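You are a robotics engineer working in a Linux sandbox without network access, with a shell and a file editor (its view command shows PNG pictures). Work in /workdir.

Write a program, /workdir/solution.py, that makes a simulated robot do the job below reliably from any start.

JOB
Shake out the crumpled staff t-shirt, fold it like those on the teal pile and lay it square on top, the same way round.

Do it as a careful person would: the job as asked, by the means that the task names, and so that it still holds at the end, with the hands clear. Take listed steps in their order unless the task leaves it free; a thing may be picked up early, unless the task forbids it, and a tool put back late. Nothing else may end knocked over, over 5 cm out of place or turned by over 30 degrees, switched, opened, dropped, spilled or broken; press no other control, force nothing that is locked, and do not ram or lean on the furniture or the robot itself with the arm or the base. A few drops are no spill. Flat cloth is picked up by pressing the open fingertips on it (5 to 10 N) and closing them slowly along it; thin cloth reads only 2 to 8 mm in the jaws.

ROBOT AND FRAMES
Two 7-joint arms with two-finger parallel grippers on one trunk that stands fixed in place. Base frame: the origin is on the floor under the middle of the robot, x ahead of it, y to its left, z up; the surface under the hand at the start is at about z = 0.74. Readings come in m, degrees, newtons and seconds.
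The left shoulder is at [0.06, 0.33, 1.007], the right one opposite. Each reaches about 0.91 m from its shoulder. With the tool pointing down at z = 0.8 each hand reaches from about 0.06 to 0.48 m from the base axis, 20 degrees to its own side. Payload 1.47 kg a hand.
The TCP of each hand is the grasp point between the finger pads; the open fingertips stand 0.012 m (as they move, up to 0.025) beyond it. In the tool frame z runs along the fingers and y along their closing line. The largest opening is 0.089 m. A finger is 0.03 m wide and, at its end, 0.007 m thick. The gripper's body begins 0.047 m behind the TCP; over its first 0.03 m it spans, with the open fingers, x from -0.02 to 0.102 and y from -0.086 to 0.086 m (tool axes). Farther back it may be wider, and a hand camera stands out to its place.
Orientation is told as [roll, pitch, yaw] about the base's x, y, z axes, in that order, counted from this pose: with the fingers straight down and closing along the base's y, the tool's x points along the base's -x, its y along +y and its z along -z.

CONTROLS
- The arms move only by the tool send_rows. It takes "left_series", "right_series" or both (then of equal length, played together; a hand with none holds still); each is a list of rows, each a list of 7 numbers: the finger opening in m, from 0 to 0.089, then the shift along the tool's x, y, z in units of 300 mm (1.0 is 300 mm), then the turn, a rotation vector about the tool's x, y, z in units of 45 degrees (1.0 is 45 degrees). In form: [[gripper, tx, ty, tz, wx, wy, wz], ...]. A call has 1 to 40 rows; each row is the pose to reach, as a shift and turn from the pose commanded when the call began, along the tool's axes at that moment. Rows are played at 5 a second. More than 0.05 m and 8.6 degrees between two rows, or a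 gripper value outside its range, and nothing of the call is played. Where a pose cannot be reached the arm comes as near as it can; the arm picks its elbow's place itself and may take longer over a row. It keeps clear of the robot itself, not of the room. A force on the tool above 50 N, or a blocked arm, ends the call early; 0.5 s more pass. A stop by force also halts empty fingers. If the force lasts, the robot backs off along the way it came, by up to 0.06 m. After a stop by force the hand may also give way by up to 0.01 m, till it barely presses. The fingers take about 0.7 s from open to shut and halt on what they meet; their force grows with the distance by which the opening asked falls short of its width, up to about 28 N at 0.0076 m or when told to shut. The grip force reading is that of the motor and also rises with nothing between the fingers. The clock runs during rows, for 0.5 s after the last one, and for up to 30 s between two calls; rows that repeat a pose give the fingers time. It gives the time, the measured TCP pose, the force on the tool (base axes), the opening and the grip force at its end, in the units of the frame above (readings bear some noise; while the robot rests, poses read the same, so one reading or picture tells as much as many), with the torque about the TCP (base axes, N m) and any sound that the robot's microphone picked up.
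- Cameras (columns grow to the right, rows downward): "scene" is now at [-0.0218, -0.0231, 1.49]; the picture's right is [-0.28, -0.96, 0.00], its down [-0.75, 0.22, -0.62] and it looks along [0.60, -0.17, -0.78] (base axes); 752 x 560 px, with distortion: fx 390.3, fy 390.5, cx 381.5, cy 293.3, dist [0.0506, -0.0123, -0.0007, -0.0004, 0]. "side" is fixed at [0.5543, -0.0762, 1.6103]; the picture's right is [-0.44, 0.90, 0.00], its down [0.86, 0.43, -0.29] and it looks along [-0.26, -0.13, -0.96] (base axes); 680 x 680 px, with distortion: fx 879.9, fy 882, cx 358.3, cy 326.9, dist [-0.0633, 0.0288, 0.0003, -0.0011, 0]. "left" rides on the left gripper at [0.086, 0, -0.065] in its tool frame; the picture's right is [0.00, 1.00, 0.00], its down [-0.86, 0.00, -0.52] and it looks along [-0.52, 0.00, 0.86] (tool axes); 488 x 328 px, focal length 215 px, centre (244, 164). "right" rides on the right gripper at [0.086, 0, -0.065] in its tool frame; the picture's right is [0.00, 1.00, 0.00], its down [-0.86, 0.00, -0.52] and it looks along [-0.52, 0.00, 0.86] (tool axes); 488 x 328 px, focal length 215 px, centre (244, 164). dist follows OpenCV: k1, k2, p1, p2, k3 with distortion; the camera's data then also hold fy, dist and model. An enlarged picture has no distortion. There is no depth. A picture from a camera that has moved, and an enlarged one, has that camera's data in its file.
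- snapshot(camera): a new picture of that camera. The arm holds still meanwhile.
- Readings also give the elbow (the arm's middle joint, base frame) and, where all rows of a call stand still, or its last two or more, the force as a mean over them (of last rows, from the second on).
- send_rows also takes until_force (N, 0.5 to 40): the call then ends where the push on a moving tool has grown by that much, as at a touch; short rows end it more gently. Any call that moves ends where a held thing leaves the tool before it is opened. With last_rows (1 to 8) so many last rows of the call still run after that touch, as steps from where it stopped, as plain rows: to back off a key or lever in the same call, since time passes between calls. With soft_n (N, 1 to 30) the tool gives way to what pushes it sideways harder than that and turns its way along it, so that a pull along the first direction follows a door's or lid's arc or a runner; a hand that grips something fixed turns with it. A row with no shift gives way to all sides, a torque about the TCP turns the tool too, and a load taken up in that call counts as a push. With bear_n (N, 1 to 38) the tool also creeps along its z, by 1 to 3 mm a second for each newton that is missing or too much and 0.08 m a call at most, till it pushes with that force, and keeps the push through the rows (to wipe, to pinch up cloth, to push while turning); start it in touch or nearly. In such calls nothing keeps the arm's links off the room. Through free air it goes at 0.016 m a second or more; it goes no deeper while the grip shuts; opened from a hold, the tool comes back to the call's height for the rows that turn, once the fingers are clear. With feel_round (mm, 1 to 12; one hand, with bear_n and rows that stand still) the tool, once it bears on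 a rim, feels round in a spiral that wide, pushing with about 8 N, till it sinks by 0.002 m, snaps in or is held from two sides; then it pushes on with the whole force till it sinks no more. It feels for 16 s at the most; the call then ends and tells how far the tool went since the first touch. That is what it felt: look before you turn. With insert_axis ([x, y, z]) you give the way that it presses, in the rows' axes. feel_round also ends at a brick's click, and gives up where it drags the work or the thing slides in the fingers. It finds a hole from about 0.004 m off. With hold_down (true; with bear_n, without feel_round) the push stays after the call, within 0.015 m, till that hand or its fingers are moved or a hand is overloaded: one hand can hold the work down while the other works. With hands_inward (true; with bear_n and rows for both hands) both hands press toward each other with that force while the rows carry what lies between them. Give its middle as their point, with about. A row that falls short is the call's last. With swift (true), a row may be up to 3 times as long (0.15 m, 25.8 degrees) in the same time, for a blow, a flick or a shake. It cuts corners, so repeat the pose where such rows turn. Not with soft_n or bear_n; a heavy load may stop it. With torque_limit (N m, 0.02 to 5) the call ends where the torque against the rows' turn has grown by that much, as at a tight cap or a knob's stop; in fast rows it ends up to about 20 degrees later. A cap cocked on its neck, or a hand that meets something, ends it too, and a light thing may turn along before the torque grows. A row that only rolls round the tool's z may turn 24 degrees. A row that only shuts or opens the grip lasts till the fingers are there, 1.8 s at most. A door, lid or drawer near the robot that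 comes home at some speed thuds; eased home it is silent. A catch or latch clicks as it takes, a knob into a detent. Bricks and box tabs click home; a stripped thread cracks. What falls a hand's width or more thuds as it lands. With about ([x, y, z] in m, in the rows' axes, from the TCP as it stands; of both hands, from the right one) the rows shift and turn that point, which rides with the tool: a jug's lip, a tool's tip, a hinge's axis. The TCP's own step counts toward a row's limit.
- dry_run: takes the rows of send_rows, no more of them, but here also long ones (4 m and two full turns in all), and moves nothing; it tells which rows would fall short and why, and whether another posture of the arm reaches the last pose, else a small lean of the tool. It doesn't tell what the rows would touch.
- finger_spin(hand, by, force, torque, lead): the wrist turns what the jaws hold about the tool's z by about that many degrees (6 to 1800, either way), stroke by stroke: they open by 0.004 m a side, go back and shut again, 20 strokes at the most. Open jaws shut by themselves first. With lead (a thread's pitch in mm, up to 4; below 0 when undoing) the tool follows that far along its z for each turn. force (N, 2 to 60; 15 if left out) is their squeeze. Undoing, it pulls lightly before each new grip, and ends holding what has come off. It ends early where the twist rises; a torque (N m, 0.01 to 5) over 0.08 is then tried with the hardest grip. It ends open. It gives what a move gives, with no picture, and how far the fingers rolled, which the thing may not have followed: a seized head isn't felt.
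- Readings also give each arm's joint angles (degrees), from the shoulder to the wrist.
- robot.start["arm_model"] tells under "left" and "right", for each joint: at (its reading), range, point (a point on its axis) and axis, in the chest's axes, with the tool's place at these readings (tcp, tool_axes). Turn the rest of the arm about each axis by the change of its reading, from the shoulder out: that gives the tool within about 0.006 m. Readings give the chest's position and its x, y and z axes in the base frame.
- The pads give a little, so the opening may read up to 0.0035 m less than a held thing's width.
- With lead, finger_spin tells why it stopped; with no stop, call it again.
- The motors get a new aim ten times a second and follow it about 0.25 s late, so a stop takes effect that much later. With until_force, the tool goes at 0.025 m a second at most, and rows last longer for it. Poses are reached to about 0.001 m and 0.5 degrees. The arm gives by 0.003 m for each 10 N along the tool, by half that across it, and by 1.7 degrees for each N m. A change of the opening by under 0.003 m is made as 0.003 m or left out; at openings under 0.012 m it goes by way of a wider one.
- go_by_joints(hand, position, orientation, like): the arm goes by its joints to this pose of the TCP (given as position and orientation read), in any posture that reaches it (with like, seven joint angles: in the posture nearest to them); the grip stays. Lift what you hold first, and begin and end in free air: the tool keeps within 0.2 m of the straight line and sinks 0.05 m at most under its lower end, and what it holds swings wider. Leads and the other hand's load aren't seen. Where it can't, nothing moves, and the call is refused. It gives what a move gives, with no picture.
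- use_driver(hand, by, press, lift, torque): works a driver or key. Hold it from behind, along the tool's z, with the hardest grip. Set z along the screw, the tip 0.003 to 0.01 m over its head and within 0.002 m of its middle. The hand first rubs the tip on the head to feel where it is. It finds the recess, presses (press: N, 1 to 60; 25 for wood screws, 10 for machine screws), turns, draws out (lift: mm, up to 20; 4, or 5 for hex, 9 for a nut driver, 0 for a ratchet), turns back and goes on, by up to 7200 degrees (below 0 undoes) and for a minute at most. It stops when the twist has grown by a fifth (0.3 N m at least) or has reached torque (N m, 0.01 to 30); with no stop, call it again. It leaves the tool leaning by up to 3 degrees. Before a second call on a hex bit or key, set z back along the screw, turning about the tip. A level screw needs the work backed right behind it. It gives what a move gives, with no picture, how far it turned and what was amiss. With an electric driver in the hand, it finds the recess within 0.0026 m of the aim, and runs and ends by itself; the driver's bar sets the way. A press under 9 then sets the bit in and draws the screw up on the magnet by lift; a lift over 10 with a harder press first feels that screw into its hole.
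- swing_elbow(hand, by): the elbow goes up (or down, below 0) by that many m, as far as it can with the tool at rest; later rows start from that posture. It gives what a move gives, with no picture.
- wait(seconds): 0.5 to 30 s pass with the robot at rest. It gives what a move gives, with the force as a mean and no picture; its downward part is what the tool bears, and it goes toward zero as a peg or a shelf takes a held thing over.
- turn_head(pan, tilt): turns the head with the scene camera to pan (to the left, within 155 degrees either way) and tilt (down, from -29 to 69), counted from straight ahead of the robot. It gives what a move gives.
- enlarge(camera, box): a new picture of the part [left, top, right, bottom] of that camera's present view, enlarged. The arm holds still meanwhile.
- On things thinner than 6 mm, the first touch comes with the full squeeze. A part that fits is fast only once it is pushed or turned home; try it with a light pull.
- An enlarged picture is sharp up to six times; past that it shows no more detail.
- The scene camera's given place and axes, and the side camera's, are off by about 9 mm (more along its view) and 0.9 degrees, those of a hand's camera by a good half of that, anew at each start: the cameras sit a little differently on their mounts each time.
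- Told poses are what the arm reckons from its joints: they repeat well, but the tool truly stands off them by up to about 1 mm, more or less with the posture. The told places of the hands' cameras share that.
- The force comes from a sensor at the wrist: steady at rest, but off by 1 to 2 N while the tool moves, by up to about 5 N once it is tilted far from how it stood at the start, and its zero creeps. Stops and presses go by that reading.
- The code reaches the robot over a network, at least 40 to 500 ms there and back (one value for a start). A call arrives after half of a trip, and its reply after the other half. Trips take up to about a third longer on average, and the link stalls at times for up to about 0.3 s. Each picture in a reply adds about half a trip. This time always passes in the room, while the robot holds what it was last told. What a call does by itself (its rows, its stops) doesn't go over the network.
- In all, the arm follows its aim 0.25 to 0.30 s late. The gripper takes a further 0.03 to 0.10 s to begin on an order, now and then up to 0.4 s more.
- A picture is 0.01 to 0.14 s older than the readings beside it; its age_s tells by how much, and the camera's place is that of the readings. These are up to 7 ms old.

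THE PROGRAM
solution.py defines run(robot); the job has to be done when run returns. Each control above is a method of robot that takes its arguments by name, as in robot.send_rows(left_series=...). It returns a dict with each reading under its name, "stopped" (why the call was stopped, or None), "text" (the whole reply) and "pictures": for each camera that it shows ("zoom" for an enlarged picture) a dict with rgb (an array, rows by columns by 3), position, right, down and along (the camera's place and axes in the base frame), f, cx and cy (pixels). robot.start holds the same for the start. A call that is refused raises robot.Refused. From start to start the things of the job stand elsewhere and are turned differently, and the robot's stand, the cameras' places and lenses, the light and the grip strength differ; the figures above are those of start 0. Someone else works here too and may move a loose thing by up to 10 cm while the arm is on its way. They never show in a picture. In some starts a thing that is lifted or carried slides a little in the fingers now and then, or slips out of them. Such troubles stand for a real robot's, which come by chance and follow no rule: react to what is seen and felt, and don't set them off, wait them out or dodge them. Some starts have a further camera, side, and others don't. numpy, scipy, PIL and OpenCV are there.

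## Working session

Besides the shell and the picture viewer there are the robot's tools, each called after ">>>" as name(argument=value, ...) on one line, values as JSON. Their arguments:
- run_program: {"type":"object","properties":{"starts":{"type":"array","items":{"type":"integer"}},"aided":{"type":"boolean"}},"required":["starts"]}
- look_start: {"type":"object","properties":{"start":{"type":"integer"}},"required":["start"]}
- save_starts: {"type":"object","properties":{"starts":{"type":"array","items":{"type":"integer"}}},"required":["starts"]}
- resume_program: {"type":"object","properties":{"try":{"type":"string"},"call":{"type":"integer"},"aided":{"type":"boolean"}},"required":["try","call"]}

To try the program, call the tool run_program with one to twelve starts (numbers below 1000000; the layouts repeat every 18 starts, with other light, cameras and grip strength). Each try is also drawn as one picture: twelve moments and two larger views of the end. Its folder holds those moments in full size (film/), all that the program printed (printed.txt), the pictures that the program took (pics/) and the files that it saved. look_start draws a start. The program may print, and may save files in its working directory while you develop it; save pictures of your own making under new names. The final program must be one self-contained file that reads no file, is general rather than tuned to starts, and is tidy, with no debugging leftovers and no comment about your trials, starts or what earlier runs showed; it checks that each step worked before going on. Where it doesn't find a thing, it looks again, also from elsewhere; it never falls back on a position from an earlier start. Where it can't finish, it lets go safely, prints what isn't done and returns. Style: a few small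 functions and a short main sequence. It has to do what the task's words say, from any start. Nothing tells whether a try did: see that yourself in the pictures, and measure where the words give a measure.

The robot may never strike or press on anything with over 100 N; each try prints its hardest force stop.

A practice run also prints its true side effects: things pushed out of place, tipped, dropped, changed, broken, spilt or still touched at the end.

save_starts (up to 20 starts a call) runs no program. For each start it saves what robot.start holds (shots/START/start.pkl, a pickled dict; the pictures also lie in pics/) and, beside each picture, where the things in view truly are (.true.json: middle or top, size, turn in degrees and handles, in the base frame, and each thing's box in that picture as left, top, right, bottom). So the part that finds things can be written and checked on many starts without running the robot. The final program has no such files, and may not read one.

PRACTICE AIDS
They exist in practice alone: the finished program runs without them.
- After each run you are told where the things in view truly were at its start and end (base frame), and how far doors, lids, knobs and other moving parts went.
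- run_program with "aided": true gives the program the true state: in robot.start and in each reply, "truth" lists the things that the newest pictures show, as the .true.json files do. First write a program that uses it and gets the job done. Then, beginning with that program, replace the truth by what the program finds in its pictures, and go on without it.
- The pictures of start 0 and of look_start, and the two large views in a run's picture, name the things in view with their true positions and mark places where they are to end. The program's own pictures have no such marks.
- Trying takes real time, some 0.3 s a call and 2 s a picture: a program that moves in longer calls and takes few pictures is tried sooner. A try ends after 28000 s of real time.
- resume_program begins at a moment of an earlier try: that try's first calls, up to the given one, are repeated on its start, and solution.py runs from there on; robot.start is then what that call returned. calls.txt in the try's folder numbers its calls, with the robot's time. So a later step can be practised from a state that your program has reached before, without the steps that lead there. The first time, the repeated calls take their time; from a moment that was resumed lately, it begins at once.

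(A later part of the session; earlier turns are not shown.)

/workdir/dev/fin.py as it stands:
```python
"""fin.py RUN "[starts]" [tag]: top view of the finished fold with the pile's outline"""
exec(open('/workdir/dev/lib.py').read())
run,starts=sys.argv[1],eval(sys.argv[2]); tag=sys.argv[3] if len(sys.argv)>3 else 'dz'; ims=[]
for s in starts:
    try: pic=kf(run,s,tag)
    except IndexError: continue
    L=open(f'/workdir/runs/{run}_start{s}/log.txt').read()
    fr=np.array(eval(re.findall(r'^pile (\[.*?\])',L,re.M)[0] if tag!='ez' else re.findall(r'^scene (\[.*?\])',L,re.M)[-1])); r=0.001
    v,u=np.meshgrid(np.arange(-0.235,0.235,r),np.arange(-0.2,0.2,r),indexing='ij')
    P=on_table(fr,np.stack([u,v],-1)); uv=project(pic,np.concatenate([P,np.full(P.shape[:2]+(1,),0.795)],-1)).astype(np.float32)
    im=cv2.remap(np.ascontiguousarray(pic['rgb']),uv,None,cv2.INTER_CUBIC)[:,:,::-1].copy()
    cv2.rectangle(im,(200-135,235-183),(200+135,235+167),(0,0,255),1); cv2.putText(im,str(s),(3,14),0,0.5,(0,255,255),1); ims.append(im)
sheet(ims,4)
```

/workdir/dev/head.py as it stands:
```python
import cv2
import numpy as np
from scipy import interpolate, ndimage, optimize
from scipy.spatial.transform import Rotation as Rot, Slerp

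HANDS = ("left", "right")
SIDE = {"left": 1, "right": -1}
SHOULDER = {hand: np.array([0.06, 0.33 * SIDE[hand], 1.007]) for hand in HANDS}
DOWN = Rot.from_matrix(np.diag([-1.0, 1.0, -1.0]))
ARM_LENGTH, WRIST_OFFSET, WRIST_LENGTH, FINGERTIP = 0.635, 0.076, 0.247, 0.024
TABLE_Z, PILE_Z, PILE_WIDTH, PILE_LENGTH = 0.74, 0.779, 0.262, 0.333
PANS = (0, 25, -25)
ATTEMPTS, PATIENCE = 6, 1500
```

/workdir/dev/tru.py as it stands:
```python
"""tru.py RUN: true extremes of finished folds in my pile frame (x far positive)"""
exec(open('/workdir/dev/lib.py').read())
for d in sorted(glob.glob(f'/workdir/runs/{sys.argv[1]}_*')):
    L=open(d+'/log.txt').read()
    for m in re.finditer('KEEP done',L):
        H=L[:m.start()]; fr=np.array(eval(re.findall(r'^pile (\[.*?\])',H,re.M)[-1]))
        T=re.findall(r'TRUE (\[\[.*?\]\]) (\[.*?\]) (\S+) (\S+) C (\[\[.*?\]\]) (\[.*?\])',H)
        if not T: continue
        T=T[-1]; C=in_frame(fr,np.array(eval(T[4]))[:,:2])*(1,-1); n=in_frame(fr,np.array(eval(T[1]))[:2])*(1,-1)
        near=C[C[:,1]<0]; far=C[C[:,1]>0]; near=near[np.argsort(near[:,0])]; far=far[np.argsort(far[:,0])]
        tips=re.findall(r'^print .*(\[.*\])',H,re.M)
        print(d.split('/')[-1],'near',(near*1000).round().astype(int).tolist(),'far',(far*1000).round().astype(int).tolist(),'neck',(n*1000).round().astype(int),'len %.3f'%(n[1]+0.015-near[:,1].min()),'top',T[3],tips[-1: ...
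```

```bash
cd /workdir && cat dev/steps.py
```

```text
# ---------------------------------------------------------------- steps
def calibrate(rig):
    """Find how the head camera sits on its mount by looking at the fingertips."""
    pic = rig.look()
    sightings = []
    for x, y in ((0.34, 0.2), (0.58, 0.2)):
        rig.move({hand: [(x, y * side, 0.93, 180 + 25 * side, 0.089)] for hand, side in SIDE.items()})
        for hand in HANDS:
            tcp, axes = rig.pose(hand)
            zoom = rig.zoom(pic, rig.tip(hand), 60)
            offset, contrast = finger_offset(zoom, tcp, axes.as_matrix(), rig.reading[hand + "_opening"])
            log("cal", offset, contrast)
            if contrast > 0.15:
                sightings.append((zoom, rig.tip(hand), project(zoom, rig.tip(hand)) + offset))
    error, miss = camera_error(sightings)
    log("camera", error, miss, len(sightings))
    if abs(error).max() < 0.06:
        rig.camera_error = error


class Scene:
    """The table's edges and the pile; home is where the pile belongs while it is pushed aside."""

    def __init__(self, rig):
        self.home = None
        for pic in map(rig.look, PANS):
            found = blobs(tint(top_view(keep("scene", pic), PILE_Z)) > 0.06, 0.01)[:2]
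            if len(found) == 2:
                break
        else:
            raise Setback("the shirt and the pile are not both in view")
        pile, heap = sorted((places(mask).mean(0) for mask in found), key=lambda middle: middle[1])
        self.pile, _ = pile_top(pic, np.r_[pile, 180])
        self.near, self.far, self.left = table_edges(pic, heap)
        log("scene", self.pile, [0, 0], self.near, self.far, self.left)

    @property
    def right(self):
        """Where the free part of the table ends at the pile."""
        return self.pile[1] + PILE_WIDTH / 2 + 0.01

    @property
    def work(self):
        """A place for the pile that both hands reach."""
        return np.array([np.clip(self.pile[0], 0.45, 0.56), np.interp(self.pile[0], [0.41, 0.61], [-0.18, -0.25])])

    def find_pile(self, pic):
        """Follow the pile if it shows plainly; tells whether it does."""
        frame, length = pile_top(pic, self.pile)
        plain = -0.08 < length - PILE_LENGTH < 0.015 and abs(frame[2] - self.pile[2]) < 15
        log("pile" if plain else "nopile", frame, length)
        if plain:
            self.pile = frame
        return plain

    def shirt(self, rig, tag, z=TABLE_Z + 0.004):
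        """A top view, and in it the shirt on the free part of the table."""
        for pic in map(rig.look, PANS):
            if rig.pan == 0:
                self.find_pile(pic)
            view = top_view(keep(tag, pic), z)
            free = ((MAP_Y > self.right + 0.005) | (MAP_X > self.pile[0] + 0.26)) & (MAP_Y < self.left + 0.1)
            for mask in blobs((tint(view) > 0.06) & free, 0.005):
                return view, mask
        raise Setback("the shirt is not in view")


def pair(x, y, z, span, yaws=(180, 180), lean=0):
    """Waypoints for both hands, a span apart across the table."""
    return {hand: (x, y + SIDE[hand] * span / 2, z, yaw, None, lean, 0) for hand, yaw in zip(HANDS, yaws)}


def together(rig, *pairs, **options):
    return rig.move({hand: [both[hand] for both in pairs] for hand in HANDS}, **options)


def let_go(rig, hands=HANDS, opening=0.06):
    rig.grip(hands, [opening])
    rig.park(hands)


def pinch(rig, spots, z=TABLE_Z + 0.012, sweep=None, run_up=0):
    """Press the open fingers on the cloth and close them; spots: for each hand (point, yaw, opening, lean to x, lean to y)."""
    rig.move({hand: [(max(point[0] - run_up, 0.36), point[1], z + 0.12, *rest)] for hand, (point, *rest) in spots.items()})
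    rig.untwist(spots)
    rig.move({hand: [(x - run_up, y, z + 0.04), (None, None, z)] + [(), (x, y)] * bool(run_up) for hand, ((x, y), *_) in spots.items()},
             step=0.02 if run_up else 0.046)
    shares = np.array([1] * 4 + [0.66, 0.33, 0] if sweep is None else [1] * 4 + list(np.linspace(1, 0, 7)) + [0, 0])
    rig.grip(spots, {hand: shares * spot[2] for hand, spot in spots.items()}, sweep, bear_n=7)


def pointed(radius, *shunned):
    """Rates the points of the cloth by how far they stick out from where a disc fits in."""
    def rate(mask):
        out = ndimage.distance_transform_edt(ndimage.distance_transform_edt(mask) * CELL <= radius)[mask] * CELL - radius
        return out - sum(np.linalg.norm(places(mask) - point, axis=1) < 0.22 for point in shunned)
    return rate


def farthest(*weighted):
    """Rates the points of the cloth by their distances from some (weight, point) pairs."""
    return lambda mask: sum(weight * np.linalg.norm(places(mask) - point[:2], axis=1) for weight, point in weighted)


# A hold tells for each hand how to rate the points of the cloth that it might take.
ANY_TIP = {"left": pointed(0.04)}
BOTH_SLEEVES = {hand: farthest((1, np.array([0, -10 * side]))) for hand, side in SIDE.items()}
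LEFT_SLEEVE, OTHER_SLEEVE = ({"left": BOTH_SLEEVES[hand]} for hand in HANDS)


def tip_spot(scene, hand, mask, rate, depth):
    """Where and how to pinch just inside the best tip within reach. A tool that has to lean closes across its lean."""
    points = places(mask)
    on_top = (points[:, 0] > scene.near) & (points[:, 1] < scene.left)
    tip = points[np.argmax(rate(mask) - 10 * ~on_top - 5 * (np.linalg.norm(points - SHOULDER[hand][:2], axis=1) > 0.9))]
    inward = heading((points - tip)[on_top & (np.linalg.norm(points - tip, axis=1) < 0.05)].sum(0))
    point = tip + depth * unit(inward)
    outward, lean = bearing(hand, point), 30 * (point[0] > scene.far - 0.15)
    upright = not lean and lean_for(hand, np.r_[point, TABLE_Z])[0].magnitude() < 0.03
    turn = (inward + 90 - outward) % 180 - 90 if upright else 0
    return point, 180 + outward + turn, 0.05 if hand == "left" else 0.038, *(lean * unit(outward))


def grasp(rig, find_spots, **how):
    """Pinch where a fresh look says; after a miss, let go, look again and pinch farther in."""
    for deeper in (0, 0.008, 0.02):
        spots = find_spots(deeper)
        try:
            return pinch(rig, spots, **how)
        except Setback as reason:
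            log("missed", reason)
            let_go(rig, list(spots))
    raise Setback("the fingers get no hold on the shirt")


def take(rig, scene, hold):
    def find_spots(deeper):
        _, mask = scene.shirt(rig, "take")
        return {hand: tip_spot(scene, hand, mask, rate, 0.02 + deeper) for hand, rate in hold.items()}
    grasp(rig, find_spots)


def draw_out(rig, scene):
    """Hang the shirt from the left hand, lay it out as a rope and take its other end."""
    high = np.array([max(scene.near + 0.15, 0.42), scene.right + 0.17, 1.53])
    while lean_for("left", high)[1] > -0.01:
        high[1] += 0.01
    x, y, z = high
    rig.move({"left": [(None, None, max(rig.state["left"][2], 0.95)), (x, y + 0.2, 1.3, 180, None, 0, 0), high]})
    rig.move({"left": [(x, y + 0.02, z - 0.07), high] * 2}, step=0.08, swift=True, hold=3)
    rig.move({"left": [(x, y + 0.1, z - 0.07), (x, y + 0.68, 0.9)]})
    take(rig, scene, {"right": farthest((1, rig.tip("left")))})


def shake_out(rig, scene):
    """Stretch the shirt between the hands, shake it, draw it away onto the table and let go; gives where they held it."""
    x, z = max(scene.near + 0.18, 0.42), TABLE_Z + 0.6
    y = min(np.clip(0.2, scene.right + 0.35, scene.right + 0.43), scene.left - 0.27)
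    span = min(rig.span() - 0.02, 0.7)
    rig.move({hand: [(None, None, 0.9), pair(x, y, z, span)[hand]] for hand in HANDS})
    together(rig, pair(x, y, z, 0.82), until_force=3.5)
    span = rig.span() - 0.015
    log("span", span)
    together(rig, *[pair(x + dx, y, z + dx / 2, span - 0.02) for dx in (0.06, -0.06) * 2 + (0,)], step=0.14, swift=True)
    end = max(scene.near + 0.45, 0.8)
    start = max(end - 0.58, 0.26)
    together(rig, pair(start, y, z, span), hold=4)
    together(rig, pair(start + 0.14, y, TABLE_Z + 0.47, span), pair(end - 0.04, y, TABLE_Z + 0.06, span, lean=30),
             pair(end, y, TABLE_Z + 0.018, span, lean=30))
    held = {hand: rig.tip(hand)[:2] for hand in HANDS}
    let_go(rig)
    return held


def body_frame(mask):
    """Frame of a shirt that lies with its hem toward the robot, how well the outline fits, and how far the sides lie open."""
    frame, gap = fit_part(mask, 0.695, V > 0.485, range(150, 211, 3))
    seam = min(0.11 + run_of(~mask, on_table(frame, (u, 0.585)), frame[2] + 180) for u in (0.256, -0.256))
    log("hem", frame, gap, seam)
    return frame, gap, seam


def next_hold(view, mask, held):
    """The hold to try next. Laid by a sleeve and the opposite hem corner, the shirt shows its other sleeve as a point."""
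    rate = pointed(0.07, *held.values())
    tip = places(mask)[np.argmax(rate(mask))]
    keeping, changing = sorted(HANDS, key=lambda hand: -np.linalg.norm(tip - held[hand]))
    log("next", rate(mask).max(), np.linalg.norm(tip - held[keeping]), keeping, print_cells(view, mask)[0].sum())
    if rate(mask).max() < 0.012:
        return ANY_TIP
    if 0.58 < np.linalg.norm(tip - held[keeping]) < 0.7 and print_cells(view, mask)[0].sum() < 200:
        return {keeping: farthest((1, held[changing]), (-0.5, held[keeping])), changing: rate}
    return {"left": rate}


def spread(rig, scene, hold):
    """Shake the shirt out, changing holds till it was held by both sleeves and lies flat."""
    for _ in range(7):
        take(rig, scene, hold)
        if "right" not in hold:
            draw_out(rig, scene)
        held = shake_out(rig, scene)
        view, mask = scene.shirt(rig, "lay")
        _, gap, seam = body_frame(mask)
        if gap < 0.008 and seam > 0.367:
            return
        if gap < 0.012 and seam > 0.33:
            hold = LEFT_SLEEVE if hold is BOTH_SLEEVES else BOTH_SLEEVES
        else:
            hold = next_hold(view, mask, held)
    raise Setback("the shirt does not come to lie flat")


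def fold_in_half(rig, scene, P):
    """Lift the shirt by its side seams at half length and lay it down doubled, the collar far and on top."""
    def find_spots(deeper):
        _, mask = scene.shirt(rig, "flat")
        frame, gap, _ = body_frame(mask)
        if gap > 0.01:
            raise Setback("the shirt no longer lies flat")
        middle, ways = on_table(frame, (0, P["mid"])), {hand: frame[2] - 90 * side for hand, side in SIDE.items()}
        log("sides", [run_of(mask, middle, way) for way in ways.values()])
        return {hand: (middle + (min(run_of(mask, middle, way), 0.245) - 0.02 - deeper) * unit(way), 2 * frame[2] - way,
                       0.04 + deeper / 2, 0, 0) for hand, way in ways.items()}
    grasp(rig, find_spots, z=TABLE_Z + 0.007, run_up=0.03)
    span, fold, aim = rig.span() + 0.004, max(scene.near + 0.015, 0.26), min(scene.work[1] + 0.44, scene.left - 0.25)
    start = min(fold + 0.52, 0.855, scene.far - 0.11)

    def at(x, height, slack=0):
        return pair(x, aim, TABLE_Z + height, span - slack, (270, 90))
    together(rig, {hand: (None, None, TABLE_Z + 0.1) for hand in HANDS}, at(0.62, 0.45))
    together(rig, *[at(0.62 + dx, 0.45 + dx / 2, 0.01) for dx in (0.04, -0.04, 0)], step=0.1, swift=True, hold=3)
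    together(rig, at(start - 0.03, 0.41), at(start, 0.39), step=[0.035, 0.015], hold=6)
    together(rig, at(start - 0.18, 0.277), at(fold + 0.06, 0.055), at(fold + 0.012, 0.015), step=[0.095, 0.046, 0.03], swift=True)
    let_go(rig, opening=0.04)


def half_frame(rig, scene, tag):
    """The doubled shirt, its frame with the origin on the print, and how far the fold is from there."""
    view, mask = scene.shirt(rig, tag, TABLE_Z + 0.006)
    frame = print_frame(view, mask)
    if frame is None:
        log("printed", print_cells(view, mask)[0].sum())
        raise Setback("the doubled shirt does not show its front", BOTH_SLEEVES if print_cells(view, mask)[0].sum() > 30 else OTHER_SLEEVE)
    fold, facing = side_of(mask, frame[:2], 180, 0.15)
    tips = np.array([run_of(mask, on_table(frame, (u, 0)), facing + 180) for u in (-0.076, 0.076)])
    log("print", fold, tips, frame[2] - facing)
    if abs(tips - 0.188).max() > 0.02 or abs(fold - 0.174) > 0.022 or abs(frame[2] - facing) > 6:
        raise Setback("the doubled shirt does not lie flat and even", BOTH_SLEEVES)
    return mask, np.r_[frame[:2], facing], fold


def slide_pile(rig, scene, goal):
    """Push the pile sideways with the right hand's open fingers."""
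    way = goal - scene.pile[:2]
    side = np.sign(way[1])
    way[0] = np.clip(way[0], -0.15 * abs(way[1]), 0.15 * abs(way[1]))
    step = way / abs(way[1])
    touch = scene.pile[:2] + (0.012, 0) - (PILE_WIDTH / 2 + 0.025) * step

    def at(point, height=0):
        aside = lean_aside("right", point)
        return *point, TABLE_Z - 0.007 + 0.0003 * abs(aside) + height, 180 - 90 * side, 0.089, 0, aside
    rig.move({"right": [at(touch - 0.03 * step, 0.16)]})
    rig.untwist(["right"])
    rig.move({"right": [at(touch - 0.03 * step)]})
    rig.move({"right": [at(touch + share * way) for share in (0.3, 0.6, 1)]}, step=0.025)
    rig.move({"right": [at(touch + way - 0.02 * step, height) for height in (0.003, 0.16)]})
    rig.park(["right"])
    scene.pile[:2] += way


def fetch_pile(rig, scene):
    """Bring the pile beside the doubled shirt, where both hands reach it."""
    half_frame(rig, scene, "half")
    scene.home = scene.pile[:2].copy()
    slide_pile(rig, scene, scene.work)
    if not scene.find_pile(rig.look()):
        raise Setback("the pile does not show where it was pushed")


def return_pile(rig, scene):
    """Push the fetched pile back to where it stood."""
    for _ in range(3):
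        try:
            slide_pile(rig, scene, scene.home)
        except Setback:
            rig.park(["right"])
        for mask in blobs(tint(top_view(keep("end", rig.look()), TABLE_Z)) > 0.06, 0.03):
            middle = places(mask).mean(0)
            if np.linalg.norm(middle - scene.pile[:2]) < 0.2:
                scene.pile[1] = middle[1] + side_of(mask, middle, 90, 0.08)[0] - PILE_WIDTH / 2
        log("returned", scene.pile[:2] - scene.home)
        if abs(scene.pile[1] - scene.home[1]) < 0.03:
            scene.home = None
            return
    raise Setback("the pile is not back in its place")


def take_side_line(rig, scene, P):
    """Pinch both layers at both ends of the line along which the right side is to be folded under; gives its near end."""
    for deeper in (0, 0.004, 0.008):
        mask, frame, fold = half_frame(rig, scene, "pushed")
        along, width = frame[2] - 180, np.clip(2 * fold - 0.27 + deeper, 0.06, 0.089)
        ends = [on_table(frame, (u, way * run_of(mask, on_table(frame, (u, 0)), along + 90 + 90 * way))) for u, way in zip(P["u"], (1, -1))]
        log("line", frame, *ends, width)
        near, far = ends[0] + (P["inset"] + deeper) * unit(along), ends[1] - (width / 2 - 0.012) * unit(along)
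        try:
            pinch(rig, {"left": (near, 180 + along, 0.05, 0, 0), "right": (far, 270 + along, width, 0, max(lean_aside("right", far), 40))},
                  TABLE_Z + 0.016, {"left": np.zeros(2), "right": -unit(along)})
            for opening in (0.055, 0.06):
                log("near grip", rig.reading["left_opening"])
                if rig.reading["left_opening"] < 0.003:
                    rig.grip(["left"], [opening])
                    pinch(rig, {"left": (near, 180 + along, opening, 0, 0)}, TABLE_Z + 0.016)
            return np.r_[ends[0], along]
        except Setback as reason:
            log("missed", reason)
            let_go(rig)
    raise Setback("the fingers get no hold on the doubled shirt")


def fold_sides(rig, scene, line, P):
    """Hang the doubled shirt from that line and drape it on the pile so that both sides come to lie under the middle."""
    inset, reach = (in_frame(line, rig.tip(hand)[:2])[1] for hand in HANDS)
    v, span = PILE_LENGTH / 2 - inset + P["dv"], reach - inset + P["pull"]
    rig.move({hand: [(None, None, TABLE_Z + 0.06)] for hand in HANDS}, step=0.025)

    def at(u, height, left, right, lag=0, hanging=1, pull=0):
        return {"left": (*on_table(scene.pile, (u, v)), PILE_Z + height, scene.pile[2], None, 0, -left),
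                "right": (*on_table(scene.pile, (u + lag, v - span - pull)),
                          PILE_Z + height - hanging * P["drop"], scene.pile[2] + 90, None, 0, right)}
    u = in_frame(scene.pile, line[:2])[0]
    together(rig, at(u - 0.08, 0.25, 15, 30), at(u, 0.52, 30, 30))
    together(rig, *[at(u + du, 0.52 - du / 2, 30, 30, pull=-0.005) for du in (0.04, -0.04) * 2], at(u, 0.52, 30, 30), step=0.1, swift=True, hold=3)
    together(rig, at(0.085, 0.5, 55, 60), step=0.035, hold=3)
    together(rig, at(0.03, 0.395, 45, 48), at(-0.245, 0.26, 20, 30, P["skew"]), at(-0.1, 0.235, 22, 30, P["skew"] / 2 - 0.004, 0.8),
             at(P["end"] - 0.05, 0.07, 22, 33, 0.8 * P["lag"], 0.2), at(P["end"], 0.02, 20, 33, P["lag"], 0), step=0.025)
    rig.grip(["right"], [0] * 10 + list(np.linspace(0, 0.075, 6)), {"right": unit(scene.pile[2])}, bear_n=4)
    if P["iron"]:
        point = rig.tip("right")[:2]
        rig.move({"right": [point, point - P["iron"][0] * unit(scene.pile[2])]}, step=0.008, bear_n=P["iron"][1])
        rig.state["right"][:3] = rig.tip("right")
    rig.grip(["left"], [0.03])
    leave_pile(rig, scene)


def leave_pile(rig, scene):
    rig.move({hand: [(None, None, PILE_Z + 0.1), (None, scene.pile[1] + 0.08 + 0.2 * SIDE[hand], 1.0)] for hand in HANDS})
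    rig.park()


def flaw(rig, scene):
    """What is wrong with the shirt as it lies on the pile, if anything."""
    pic = keep("dz", rig.zoom(keep("done", rig.look()), [*scene.pile[:2], PILE_Z], 115))
    mask = blobs(tint(top_view(pic, PILE_Z + 0.016)) > 0.06, 0.01)[0]
    frame = print_frame(top_view(pic, PILE_Z + 0.021), mask)
    if frame is None:
        return "the shirt's front does not show on the pile"
    u, v = in_frame(scene.pile, places(mask)).T
    log("flaw", in_frame(scene.pile, frame[:2]), frame[2] - scene.pile[2], np.array([u.min(), u.max(), -v.max(), -v.min()]))
    if abs(u).max() > 0.158 or abs(v).max() > 0.208:
        return "the shirt sticks out over the pile"
    if abs(in_frame(scene.pile, frame[:2]) - (-0.002, -0.01)).max() > 0.018 or abs(frame[2] - scene.pile[2]) > 6:
        return "the shirt does not lie square on the pile"


def put_down(rig, scene):
    """Lift the held shirt clear and lay it on the free part of the table; gives a hold on the end that hung lowest."""
    hand, other = HANDS if rig.holds("left") else HANDS[::-1]
    let_go(rig, [other])
    x, y = max(scene.near + 0.13, 0.38), min(scene.right + 0.28, 0.2)
    rig.move({hand: [(None, None, max(rig.state[hand][2], 1.0)), (x, y, 1.45, 180, None, 0, 0)]})
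    rig.move({hand: [(x + 0.03, y, 1.38), (x, y, 1.45)] * 2}, step=0.08, swift=True, hold=3)
    rig.move({hand: [(min(x + 0.35, 0.73), y, TABLE_Z + 0.08)]})
    held = rig.tip(hand)
    let_go(rig, [hand])
    return {"left": farthest((1, held))}


def take_off_pile(rig, scene):
    """Pinch the shirt where it lies on the pile."""
    hand = "left" if scene.pile[1] > -0.3 else "right"
    for u, v in ((-0.1, -0.12), (0, 0), (0.08, 0.1)):
        try:
            return pinch(rig, {hand: (on_table(scene.pile, (u, v)), 180, 0.05, 0, 0)}, PILE_Z + 0.035)
        except Setback:
            let_go(rig, [hand])
    raise Lost("the shirt is neither on the table nor on the pile")


def clear_up(rig, scene, hold):
    """Get the shirt onto the free part of the table and the pile into its place; gives the hold to go on with."""
    if not any(map(rig.holds, HANDS)):
        let_go(rig)
        try:
            scene.shirt(rig, "exc")
        except Setback:
            take_off_pile(rig, scene)
        else:
            if scene.home is None:
                return hold
            take(rig, scene, LEFT_SLEEVE)
    hold = put_down(rig, scene)
    if scene.home is not None:
        scene.find_pile(keep("cleared", rig.look()))
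        return_pile(rig, scene)
    return hold


def do_job(rig, scene, P):
    """Fold the shirt onto the pile, beginning anew after a setback; gives what is still wrong, if anything."""
    hold, fault = ANY_TIP, None
    for _ in range(ATTEMPTS):
        try:
            if fault:
                hold = clear_up(rig, scene, hold)
            spread(rig, scene, hold)
            fold_in_half(rig, scene, P)
            fetch_pile(rig, scene)
            fold_sides(rig, scene, take_side_line(rig, scene, P), P)
            hold, fault = ANY_TIP, flaw(rig, scene)
        except Setback as reason:
            hold, fault = reason.hold or ANY_TIP, reason
        except Lost as reason:
            return reason
        log("SETBACK" if fault else "GOOD", fault)
        if not fault or rig.reading["clock"] > PATIENCE:
            break
    return fault


def wind_up(rig, scene):
    """Lay down what is still held, draw the hands clear and put the pile back."""
    if any(map(rig.holds, HANDS)):
        put_down(rig, scene)
    let_go(rig)
    if scene.home is not None:
        return_pile(rig, scene)
```

```bash
cd /workdir && cat dev/see.py dev/rig.py
```

```text
# ---------------------------------------------------------------- seeing
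CELL = 0.002
MAP_X, MAP_Y = np.meshgrid(np.arange(0.1, 1.15, CELL), np.arange(-0.95, 0.95, CELL), indexing="ij")
HALF_OUTLINE = np.array([(0, 0.017), (0.04, 0.013), (0.076, 0.0), (0.096, 0.023), (0.203, 0.061),
                         (0.367, 0.178), (0.285, 0.305), (0.239, 0.284), (0.239, 0.695)])


def project(pic, points):
    d = np.asarray(points) - pic["position"]
    depth = np.maximum(d @ pic["along"], 1e-3)
    x, y = d @ pic["right"] / depth, d @ pic["down"] / depth
    if pic.get("dist") is not None:
        k1, k2, p1, p2, k3 = pic["dist"]
        r2 = np.minimum(x * x + y * y, 3)
        k = 1 + r2 * (k1 + r2 * (k2 + r2 * k3))
        x, y = x * k + 2 * p1 * x * y + p2 * (r2 + 2 * x * x), y * k + 2 * p2 * x * y + p1 * (r2 + 2 * y * y)
    return np.stack([pic["f"] * x + pic["cx"], pic.get("fy", pic["f"]) * y + pic["cy"]], -1)


def corrected(pic, error):
    axes = np.stack([pic["right"], pic["down"], pic["along"]], 1)
    right, down, along = (axes @ Rot.from_rotvec(error[3:]).as_matrix()).T
    return dict(pic, position=pic["position"] + axes @ error[:3], right=right, down=down, along=along)


def top_view(pic, z):
    uv = project(pic, np.stack([MAP_X, MAP_Y, np.full_like(MAP_X, z)], -1)).astype(np.float32)
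    return cv2.remap(np.ascontiguousarray(pic["rgb"]), uv, None, cv2.INTER_LINEAR).astype(np.float32)


def tint(rgb):
    rgb = cv2.GaussianBlur(rgb.astype(np.float32), (0, 0), 0.8)
    return (rgb[..., 1] - rgb[..., 0]) / (rgb[..., 1] + rgb[..., 0] + 20)


def places(mask):
    return np.stack([MAP_X[mask], MAP_Y[mask]], 1)


def sample(image, points):
    points = np.asarray(points)
    index = [(points[..., 0] - MAP_X[0, 0]) / CELL, (points[..., 1] - MAP_Y[0, 0]) / CELL]
    return ndimage.map_coordinates(image, np.reshape(index, (2, -1)), float, order=1, mode="nearest").reshape(points.shape[:-1])


def signed_distance(mask):
    return (ndimage.distance_transform_edt(~mask) - ndimage.distance_transform_edt(mask) + mask - 0.5) * CELL


def blobs(mask, least):
    labels, n = ndimage.label(ndimage.binary_opening(mask, iterations=1))
    sizes = np.bincount(labels.ravel())[1:] * CELL ** 2
    return [ndimage.binary_fill_holes(labels == i + 1) for i in np.argsort(-sizes) if sizes[i] > least]


def unit(degrees):
    return np.stack([np.cos(np.radians(degrees)), np.sin(np.radians(degrees))], -1)


def heading(v):
    return np.degrees(np.arctan2(v[1], v[0]))


def on_table(frame, uv):
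    """frame = (x, y, heading of v); u points 90 degrees to the left of v."""
    frame, uv = np.asarray(frame), np.asarray(uv, float)
    return frame[..., :2] + uv[..., :1] * unit(frame[..., 2] + 90) + uv[..., 1:] * unit(frame[..., 2])


def in_frame(frame, points):
    return (points - frame[:2]) @ np.stack([unit(frame[2] + 90), unit(frame[2])], 1)


def outline():
    """Points round the flat shirt, 5 mm apart, and their outward normals."""
    corners = np.vstack([HALF_OUTLINE, HALF_OUTLINE[::-1] * (-1, 1)])
    points, normals = [], []
    for a, b in zip(corners, corners[1:]):
        length = np.linalg.norm(b - a)
        for share in np.arange(0.0025, length, 0.005) / length:
            points.append(a + share * (b - a))
            normals.append(unit(heading(b - a) - 90))
    return np.array(points), np.array(normals)


EDGE, NORMAL = outline()
U, V = EDGE.T


def edge_gaps(distance, frames, part):
    """How far each point of a part of the outline lies from a like-facing edge of the cloth."""
    frames = np.asarray(frames)[..., None, :]
    on, inside, outside = (sample(distance, on_table(frames, EDGE[part] + out * NORMAL[part])) - out for out in (0, -0.02, 0.02))
    return abs(on) + 0.3 * np.maximum(inside, 0) + 0.3 * np.maximum(-outside, 0)


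def refine(distance, frame, part):
    def miss(step):
        return np.r_[np.minimum(edge_gaps(distance, frame + step * (1, 1, 100), part), 0.025), 0.1 * step]
    def slope(step):
        return np.stack([miss(step + e) - miss(step - e) for e in 0.0005 * np.eye(3)], 1) / 0.001
    fit = optimize.least_squares(miss, np.zeros(3), slope, loss="cauchy", f_scale=0.005, x_scale=0.01, max_nfev=20)
    return frame + fit.x * (1, 1, 100)


def fit_part(mask, anchor, part, headings):
    """The frame, with a point of the outline on the cloth's edge, in which a part of the outline fits best."""
    distance = signed_distance(mask)
    rim = places(mask & ~ndimage.binary_erosion(mask))
    rim = rim[np.unique(np.round(rim / 0.008), axis=0, return_index=True)[1]]
    frames = np.array([(*(point - anchor * unit(turn)), turn) for point in rim for turn in headings])
    rough = np.minimum(edge_gaps(distance, frames, np.flatnonzero(part)[::4]), 0.02).mean(1)
    fits = [refine(distance, frame, part) for frame in frames[np.argsort(rough)[:30]]]
    gaps = np.minimum(edge_gaps(distance, fits, part), 0.03).mean(1)
    return fits[np.argmin(gaps)], gaps.min()


def run_of(mask, start, direction):
    """How far a mask reaches from a point in a direction."""
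    steps = np.arange(0, 0.7, 0.0005)
    return steps[np.argmin(sample(mask, start + steps[:, None] * unit(direction)) > 0.5)]


def table_edges(pic, inside):
    """Near, far and left edge of the table top round a point on it."""
    view = top_view(pic, TABLE_Z)
    bare = ndimage.binary_erosion(tint(view) < 0.04, iterations=5) & view.any(2)
    light = np.where(bare, np.log(view.sum(2) + 30), np.nan)
    i, j = ((inside - (MAP_X[0, 0], MAP_Y[0, 0])) / CELL).astype(int)

    def run_length(strip):
        fall = np.ma.median(np.ma.masked_invalid(strip[:-6] - strip[6:]), axis=1).filled(0)
        return CELL * (np.argmax(fall > 0.5 * fall.max()) + 5)
    across = light[:, j - 150:j + 150]
    near, far = inside[0] - run_length(across[i::-1]), inside[0] + run_length(across[i:])
    along = light[(MAP_X[:, 0] > near + 0.1) & (MAP_X[:, 0] < far - 0.1), j:]
    return near, far, inside[1] + run_length(along.T)


def side_of(mask, middle, direction, half):
    """Distance from a point to the straight side of a mask that faces a direction, and the way it truly faces."""
    across = np.linspace(-half, half, 16)
    reach = np.array([run_of(mask, middle + offset * unit(direction + 90), direction) for offset in across])
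    return np.median(reach), direction - np.degrees(np.arctan(np.median(reach[8:] - reach[:8]) / (across[8] - across[0])))


def pile_top(pic, frame):
    """Frame (v toward the robot) of the pile's top, from its far and right edges, and the length that shows."""
    mask = ndimage.binary_fill_holes(tint(top_view(pic, PILE_Z)) > 0.06)
    shrink = (pic["position"][2] - PILE_Z) / (pic["position"][2] - TABLE_Z)
    for _ in range(3):
        sides = [side_of(mask, frame[:2], frame[2] + turn, half) for turn, half in ((90, 0.12), (180, 0.09), (0, 0.09))]
        edges = np.array([1, -1, 1]) * [reach for reach, _ in sides]
        foot = (edges - (1 - shrink) * in_frame(frame, pic["position"][:2])[[0, 1, 1]]) / shrink
        right, far, near = np.where(abs(foot) < abs(edges), foot, edges)
        frame = np.r_[on_table(frame, (right - PILE_WIDTH / 2, far + PILE_LENGTH / 2)), sides[0][1] - 90]
    return frame, near - far


def print_cells(view, mask):
    """Where the shirt shows its print, and how bright its cells are."""
    red, green = view[..., 0] / np.median(view[..., 0][mask]), tint(view)
    return ndimage.binary_erosion(mask, iterations=12) & (green < 0.5 * np.median(green[mask])) & (red > 1.5), red


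def print_frame(view, mask):
    """Frame of the shirt's print, with the origin in its diamond and v toward the lettering; None if it doesn't show."""
    printed, red = print_cells(view, mask)
    depth = ndimage.distance_transform_edt(printed) * CELL
    if depth.max() < 0.008:
        return None
    centre = places(depth > 0.6 * depth.max()).mean(0)
    lettering = [(u, v) for u in np.arange(-0.066, 0.067, CELL) for v in np.arange(-0.004, 0.005, CELL)]
    frames = np.array([(*(centre + gap * unit(turn)), turn) for gap in np.arange(0.044, 0.066, CELL) for turn in np.arange(150, 210, 0.5)])
    return np.r_[centre, frames[np.argmax(sample(np.minimum(red, 2), on_table(frames[:, None], lettering)).mean(1)), 2]]


def finger_offset(pic, tcp, axes, opening):
    """Where the fingertips are seen in an enlarged picture, less where they should be, in pixels; and how clearly."""
    tip = 0.012 - 0.042 + np.sqrt(0.055 ** 2 - (opening / 2 - 0.009) ** 2) - 0.001
    grey = np.log(cv2.GaussianBlur(pic["rgb"].astype(np.float32).mean(2), (0, 0), 1) + 25)
    shapes = []
    for length in (0.02, 0.035):
        shape = np.zeros(grey.shape, np.uint8)
        for side in (1, -1):
            box = [(x, side * (opening / 2 + y), tip - z) for x in (-0.015, 0.015) for y in (0, 0.007) for z in (0, length)]
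            cv2.fillConvexPoly(shape, cv2.convexHull(np.round(project(pic, tcp + box @ axes.T)).astype(np.int32)), 1)
        shapes.append(shape)
    disc = cv2.getStructuringElement(cv2.MORPH_ELLIPSE, (11, 11))
    outside = (cv2.dilate(shapes[0], disc) > shapes[1]).astype(np.float32)
    inside = (shapes[0] > cv2.erode(shapes[1], disc)).astype(np.float32)
    x, y, w, h = cv2.boundingRect((outside + inside).astype(np.uint8))
    kernel = (outside / outside.sum() - inside / inside.sum())[y:y + h, x:x + w]
    _, contrast, _, at = cv2.minMaxLoc(cv2.matchTemplate(grey, kernel, cv2.TM_CCORR))
    return np.subtract(at, (x, y)), contrast


def camera_error(sightings):
    """Shift and turn of the head camera on its mount, from (picture, point, pixel) triples."""
    def miss(error):
        off = [(project(corrected(pic, error), point) - pixel) / pic["f"] / 0.0015 for pic, point, pixel in sightings]
        return np.r_[np.ravel(off), error / [0.009, 0.009, 0.015, 0.016, 0.016, 0.016]]
    fit = optimize.least_squares(miss, np.zeros(6), loss="soft_l1", x_scale=0.01)
    return fit.x, abs(fit.fun[:-6]).max()

# ---------------------------------------------------------------- moving
class Setback(Exception):
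    """A step did not work; a hold may say where to take the shirt next."""

    def __init__(self, reason, hold=None):
        super().__init__(reason)
        self.hold = hold


class Lost(Exception):
    """The shirt is out of the robot's reach."""


def bearing(hand, point):
    return heading(np.asarray(point)[:2] - SHOULDER[hand][:2])


def lean_for(hand, tip, fingers=(0, 0, -1)):
    """Least outward lean of the fingers with which the arm reaches a fingertip point, and how far it then falls short."""
    leans = Rot.from_rotvec(np.outer(np.radians(np.arange(0, 130, 0.25)), [*unit(bearing(hand, tip) - 90), 0]))
    z = leans.apply(fingers)
    to_shoulder = SHOULDER[hand] - (tip - (WRIST_LENGTH + FINGERTIP) * z)
    along = (to_shoulder * z).sum(1)
    stretch = np.hypot(along, np.linalg.norm(to_shoulder - along[:, None] * z, axis=1) - WRIST_OFFSET)
    limit = max(np.interp(tip[2], [0.8, 1.1], [ARM_LENGTH, ARM_LENGTH - 0.045]), stretch.min() + 0.012)
    best = np.argmax(stretch <= limit)
    return leans[best], stretch[best] - ARM_LENGTH


def lean_aside(hand, point, forward=0):
    """Least sideways lean of the fingers with which the arm reaches a point on the table."""
    for aside in np.arange(0, 46, 3) * np.sign(point[1] - SHOULDER[hand][1]):
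        fingers = Rot.from_rotvec([aside, -forward, 0], degrees=True).apply([0, 0, -1])
        if lean_for(hand, np.r_[point, TABLE_Z], fingers)[0].magnitude() < 0.02:
            break
    return aside


def tool_pose(hand, state):
    axes = Rot.from_rotvec([state[6], -state[5], 0], degrees=True) * Rot.from_euler("z", state[3], degrees=True) * DOWN
    axes = lean_for(hand, state[:3], axes.apply([0, 0, 1]))[0] * axes
    return state[:3] - axes.apply([0, 0, FINGERTIP]), axes


class Rig:
    """The robot, steered by a state (fingertip x, y, z, yaw, opening, lean to x, lean to y) for each hand."""

    def __init__(self, robot):
        self.robot, self.reading = robot, robot.start
        self.state, self.pan, self.camera_error = {}, None, np.zeros(6)

    def call(self, name, **arguments):
        try:
            reply = getattr(self.robot, name)(**arguments)
        except self.robot.Refused as reason:
            raise Setback(f"the robot refused {name}: {reason}") from None
        if "left_position" in reply:
            self.reading = reply
        return reply

    def pose(self, hand):
        turn = Rot.from_euler("xyz", self.reading[hand + "_orientation"], degrees=True)
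        return np.array(self.reading[hand + "_position"]), turn * DOWN

    def tip(self, hand):
        tcp, axes = self.pose(hand)
        return tcp + axes.apply([0, 0, FINGERTIP])

    def span(self):
        return np.linalg.norm(self.tip("left") - self.tip("right"))

    def holds(self, hand):
        return self.state[hand][4] == 0 and self.reading[hand + "_opening"] >= 0.001

    def play(self, paths, **options):
        """Send absolute poses (tcp, axes, opening); True if a touch that was asked for ended them."""
        for first in range(0, len(next(iter(paths.values()))), 40):
            series = {}
            for hand, path in paths.items():
                origin, axes = self.pose(hand)
                series[hand + "_series"] = [
                    [float(opening), *(axes.inv().apply(tcp - origin) / 0.3).tolist(),
                     *((axes.inv() * turn).as_rotvec() / (np.pi / 4)).tolist()]
                    for tcp, turn, opening in path[first:first + 40]]
            stopped = self.call("send_rows", **series, **options)["stopped"]
            for hand, path in paths.items():
                goal, _, opening = path[first:first + 40][-1]
                if opening == 0 and self.reading[hand + "_opening"] < 0.001:
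                    stopped = f"the {hand} hand holds no cloth"
                elif not stopped and "bear_n" not in options and np.linalg.norm(self.pose(hand)[0] - goal) > 0.025:
                    stopped = f"the {hand} hand fell short"
            if stopped:
                for hand in paths:
                    self.state[hand][:3] = self.tip(hand)
                if "until_force" not in options or "as was asked" not in stopped:
                    raise Setback(stopped)
                return True
        return False

    def move(self, ways, step=0.046, hold=0, **options):
        """Go through waypoints in straight lines, the hands in step. None or a short waypoint keeps a value."""
        paths = {hand: [(*self.pose(hand), self.state[hand][4])] for hand in ways}
        for leg, length in enumerate(np.broadcast_to(step, max(map(len, ways.values())))):
            ends = {}
            for hand, way in ways.items():
                goal = list(way[min(leg, len(way) - 1)]) + [None] * 7
                ends[hand] = np.array([old if new is None else new for old, new in zip(self.state[hand], goal)])
            rows = self.rows_between(ends, {hand: path[-1] for hand, path in paths.items()}, length, options.get("swift"))
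            for hand in ways:
                paths[hand] += rows[hand]
            self.state.update(ends)
        return self.play({hand: path[1:] + path[-1:] * hold for hand, path in paths.items()}, **options)

    def rows_between(self, ends, firsts, step, swift):
        """Poses from the present states to the ends, spaced evenly within the limits of a row."""
        share = np.linspace(0, 1, 41)
        curves, effort = {}, np.full(40, 1e-6)
        for hand, end in ends.items():
            states = np.linspace(self.state[hand], end, 41)
            poses = [firsts[hand][:2]] + [tool_pose(hand, state) for state in states[1:]]
            tcps, turns = np.array([p[0] for p in poses]), Rot.concatenate([p[1] for p in poses])
            curves[hand] = interpolate.interp1d(share, np.c_[tcps, states[:, 4]], axis=0), Slerp(share, turns)
            effort = np.max([effort, np.linalg.norm(np.diff(tcps, axis=0), axis=1) / step,
                             (turns[:-1].inv() * turns[1:]).magnitude() / np.radians(23 if swift else 7.8)], 0)
        total = np.r_[0, np.cumsum(effort)]
        at = np.interp(np.linspace(0, total[-1], int(np.ceil(total[-1])) + 1)[1:], total, share)
        return {hand: [(line(t)[:3], turn(t), np.clip(line(t)[3], 0, 0.089)) for t in at]
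                for hand, (line, turn) in curves.items()}

    def grip(self, hands, openings, sweep=None, **options):
        """Work the fingers; with sweep, each hand moves along it so that one finger stays in place."""
        paths, each = {}, openings
        for hand in hands:
            openings = each[hand] if isinstance(each, dict) else each
            (tcp, axes), shift = self.pose(hand), np.r_[sweep[hand], 0] if sweep else 0
            paths[hand] = [(tcp + shift * (openings[0] - opening) / 2, axes, opening) for opening in openings]
            self.state[hand][4] = openings[-1]
        self.play(paths, **options)
        for hand in hands:
            self.state[hand][:3] = self.tip(hand)

    def by_joints(self, hand, position, orientation, yaw):
        """Go to a pose in the posture with the elbow upright."""
        side, turn = SIDE[hand], bearing(hand, position)
        self.call("go_by_joints", hand=hand, position=position, orientation=orientation,
                  like=[-side * turn, -33, 0, 125, 0, 90, side * (yaw - 180 - turn)])

    def home(self):
        for hand, side in SIDE.items():
            self.state[hand] = np.array([0.35, 0.45 * side, 1.1 - FINGERTIP, 180, 0.089, 0, 0])
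            try:
                self.by_joints(hand, [0.35, 0.45 * side, 1.1], [0, 0, 180], 180)
            except Setback:
                self.move({hand: [()]})

    def untwist(self, hands):
        """Bring an arm that has wound itself up back to its usual posture, if need be from nearer its shoulder."""
        for hand in hands:
            if abs(self.reading[hand + "_joint angles"][2]) < 20:
                continue
            state, pose = self.state[hand], (self.reading[hand + "_position"], self.reading[hand + "_orientation"])
            for last in (False, True):
                try:
                    self.by_joints(hand, *pose, state[3])
                    self.state[hand] = state
                    break
                except Setback as reason:
                    log("untwist refused", hand, reason, self.reading[hand + "_joint angles"])
                    back = (*(SHOULDER[hand][:2] + 0.34 * unit(bearing(hand, state))), 1.05, None, None, 0, 0)
                    self.move({hand: [state if last else back]})

    def park(self, hands=HANDS):
        """Draw the hands up and aside, out of the camera's view."""
        rests = {hand: (0.22, 0.6 * SIDE[hand], 1.08, 180 + 30 * SIDE[hand], 0.05, 0, 0) for hand in hands}
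        ways = {hand: [(None, None, max(self.state[hand][2], 0.88)), (max(self.state[hand][0], 0.35), None, max(self.state[hand][2], 0.92)), rest]
                for hand, rest in rests.items() if np.linalg.norm(self.tip(hand) - rest[:3]) > 0.03}
        if ways:
            self.move(ways)
            self.untwist(ways)

    def look(self, pan=0):
        if pan != self.pan:
            self.call("turn_head", pan=pan, tilt=56)
            self.pan = pan
        return corrected(self.call("snapshot", camera="scene")["pictures"]["scene"], self.camera_error)

    def zoom(self, pic, point, half_width):
        u, v = project(pic, point)
        box = [int(u - half_width), int(v - 0.75 * half_width), int(u + half_width), int(v + 0.75 * half_width)]
        return corrected(self.call("enlarge", camera="scene", box=box)["pictures"]["zoom"], self.camera_error)
```

```bash
cd /workdir && cat dev/lib.py && python3 - <<'E'
s=open('dev/fin.py').read()
s=s.replace("""    fr=np.array(eval(re.findall(r'^pile (\\[.*?\\])',L,re.M)[0] if tag!='ez' else re.findall(r'^scene (\\[.*?\\])',L,re.M)[-1])); r=0.001""","""    H=L[:L.find('KEEP done')]
    fr=np.array(eval(re.findall(r'^pile (\\[.*?\\])',H,re.M)[-1] if tag!='ez' else re.findall(r'^scene (\\[.*?\\])',L,re.M)[-1])); r=0.001""")
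s=s.replace("cv2.rectangle(im,(200-135,235-183),(200+135,235+167),(0,0,255),1)","cv2.rectangle(im,(200-143,235-201),(200+143,235+171),(0,0,255),1)")
open('dev/fin.py','w').write(s)
E
python3 dev/fin.py 018 "[144,151,154,158,159,161,148,155,150,152,153,160]" dz; python3 dev/tru.py 018; grep -h "^flaw" runs/018_*/log.txt
```

```text
import pickle,glob,re,time,json,sys
exec(open('/workdir/dev/head.py').read()+open('/workdir/dev/see.py').read())
def kload(f):
    d=pickle.load(open(f,'rb')); d['rgb']=cv2.imdecode(d['rgb'],1); return d
def kf(run,s,tag,i=-1): return kload(sorted(glob.glob(f'/workdir/runs/{run}_start{s}/k???_{tag}.pkl'))[i])
PILE={0:(.475,-.574),1:(.425,-.424),2:(.475,-.524),3:(.475,-.474),4:(.425,-.424),5:(.425,-.424),6:(.425,-.224),7:(.475,-.574),8:(.575,-.574),9:(.525,-.524),10:(.425,-.324),11:(.425,-.524),12:(.625,-.624),13:(.525,-.474),16:(.425,-.324),17:(.575,-.574)}
def px(p): p=np.asarray(p); return np.stack([(p[...,1]-MAP_Y[0,0])/CELL,(p[...,0]-MAP_X[0,0])/CELL],-1)
def dots(im,P,c,r=1):
    for q in px(P).reshape(-1,2): cv2.circle(im,(int(round(q[0])),int(round(q[1]))),r,c,-1)
def crop(im,c,w=0.9,h=0.8,t='',k=1.0):
    q=px(c); W,H=int(w/CELL),int(h/CELL); o=cv2.getRectSubPix(im,(W,H),(float(q[0]),float(q[1])))[::-1,::-1,::-1].copy()
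    if k!=1: o=cv2.resize(o,None,fx=k,fy=k,interpolation=cv2.INTER_AREA if k<1 else cv2.INTER_CUBIC)
    cv2.putText(o,t,(3,14),0,0.45,(0,255,255),1); return o
def sheet(ims,cols,out='/workdir/dev/m.png'):
    while len(ims)%cols: ims=ims+[np.zeros_like(ims[0])]
    cv2.imwrite(out,np.vstack([np.hstack(ims[i:i+cols]) for i in range(0,len(ims),cols)]))
018_start144 near [[-124, -189], [144, -175]] far [[-148, 148], [155, 128]] neck [ -1 157] len 0.361 top 0.82 ['[0.183, 0.19]']
018_start148 near [[-125, -182], [136, -166]] far [[-157, 137], [141, 131]] neck [ -3 145] len 0.342 top 0.821 ['[0.186, 0.187]']
018_start150 near [[-125, -171], [139, -168]] far [[-145, 164], [159, 119]] neck [-10 164] len 0.351 top 0.82 ['[0.19, 0.189]']
018_start151 near [[-134, -187], [129, -170]] far [[-146, 151], [144, 116]] neck [ -2 157] len 0.359 top 0.823 ['[0.184, 0.187]']
018_start152 near [[-131, -181], [136, -166]] far [[-138, 159], [149, 131]] neck [  7 167] len 0.363 top 0.823 ['[0.182, 0.19]']
018_start153 near [[-117, -245], [139, -180]] far [[-142, 163], [133, 143]] neck [ 13 170] len 0.430 top 0.836 ['[0.18, 0.184]']
018_start154 near [[-132, -228], [122, -193]] far [[-129, 172], [131, 153]] neck [ -6 170] len 0.413 top 0.828 ['[0.18, 0.178]']
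018_start155 near [[-117, -185], [131, -176]] far [[-141, 156], [152, 120]] neck [  2 158] len 0.358 top 0.816 ['[0.18, 0.187]']
018_start158 near [[-116, -172], [136, -172]] far [[-145, 160], [135, 141]] neck [  4 160] len 0.347 top 0.818 ['[0.186, 0.187]']
018_start159 near [[-123, -190], [135, -176]] far [[-137, 159], [152, 115]] neck [ 11 169] len 0.374 top 0.822 ['[0.182, 0.188]']
018_start160 near [[-116, -183], [137, -161]] far [[-141, 157], [140, 158]] neck [  6 157] len 0.355 top 0.827 ['[0.193, 0.194]']
018_start161 near [[-119, -181], [127, -181]] far [[-123, 171], [154, 127]] neck [ 24 166] len 0.362 top 0.827 ['[0.172, 0.18]']
flaw [-0.007, 0.008] 6.71 [-0.15, 0.151, -0.193, 0.168]
flaw [-0.003, -0.004] 5.098 [-0.155, 0.146, -0.191, 0.164]
flaw [-0.014, 0.001] -4.79 [-0.148, 0.154, -0.192, 0.177]
flaw [-0.001, -0.011] 2.605 [-0.146, 0.146, -0.201, 0.169]
flaw [0.0, -0.012] 7.657 [-0.147, 0.146, -0.195, 0.172]
flaw [-0.009, -0.014] 7.711 [-0.149, 0.144, -0.258, 0.185]
flaw [-0.01, -0.01] 10.158 [-0.146, 0.138, -0.24, 0.182]
flaw [-0.01, -0.005] 2.158 [-0.145, 0.153, -0.191, 0.173]
flaw [-0.003, -0.013] 5.105 [-0.145, 0.144, -0.195, 0.174]
flaw [-0.001, -0.011] 1.71 [-0.144, 0.144, -0.196, 0.174]
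flaw [0.004, -0.028] 5.158 [-0.148, 0.144, -0.193, 0.17]
flaw [0.002, -0.017] 1.105 [-0.147, 0.148, -0.198, 0.194]
```

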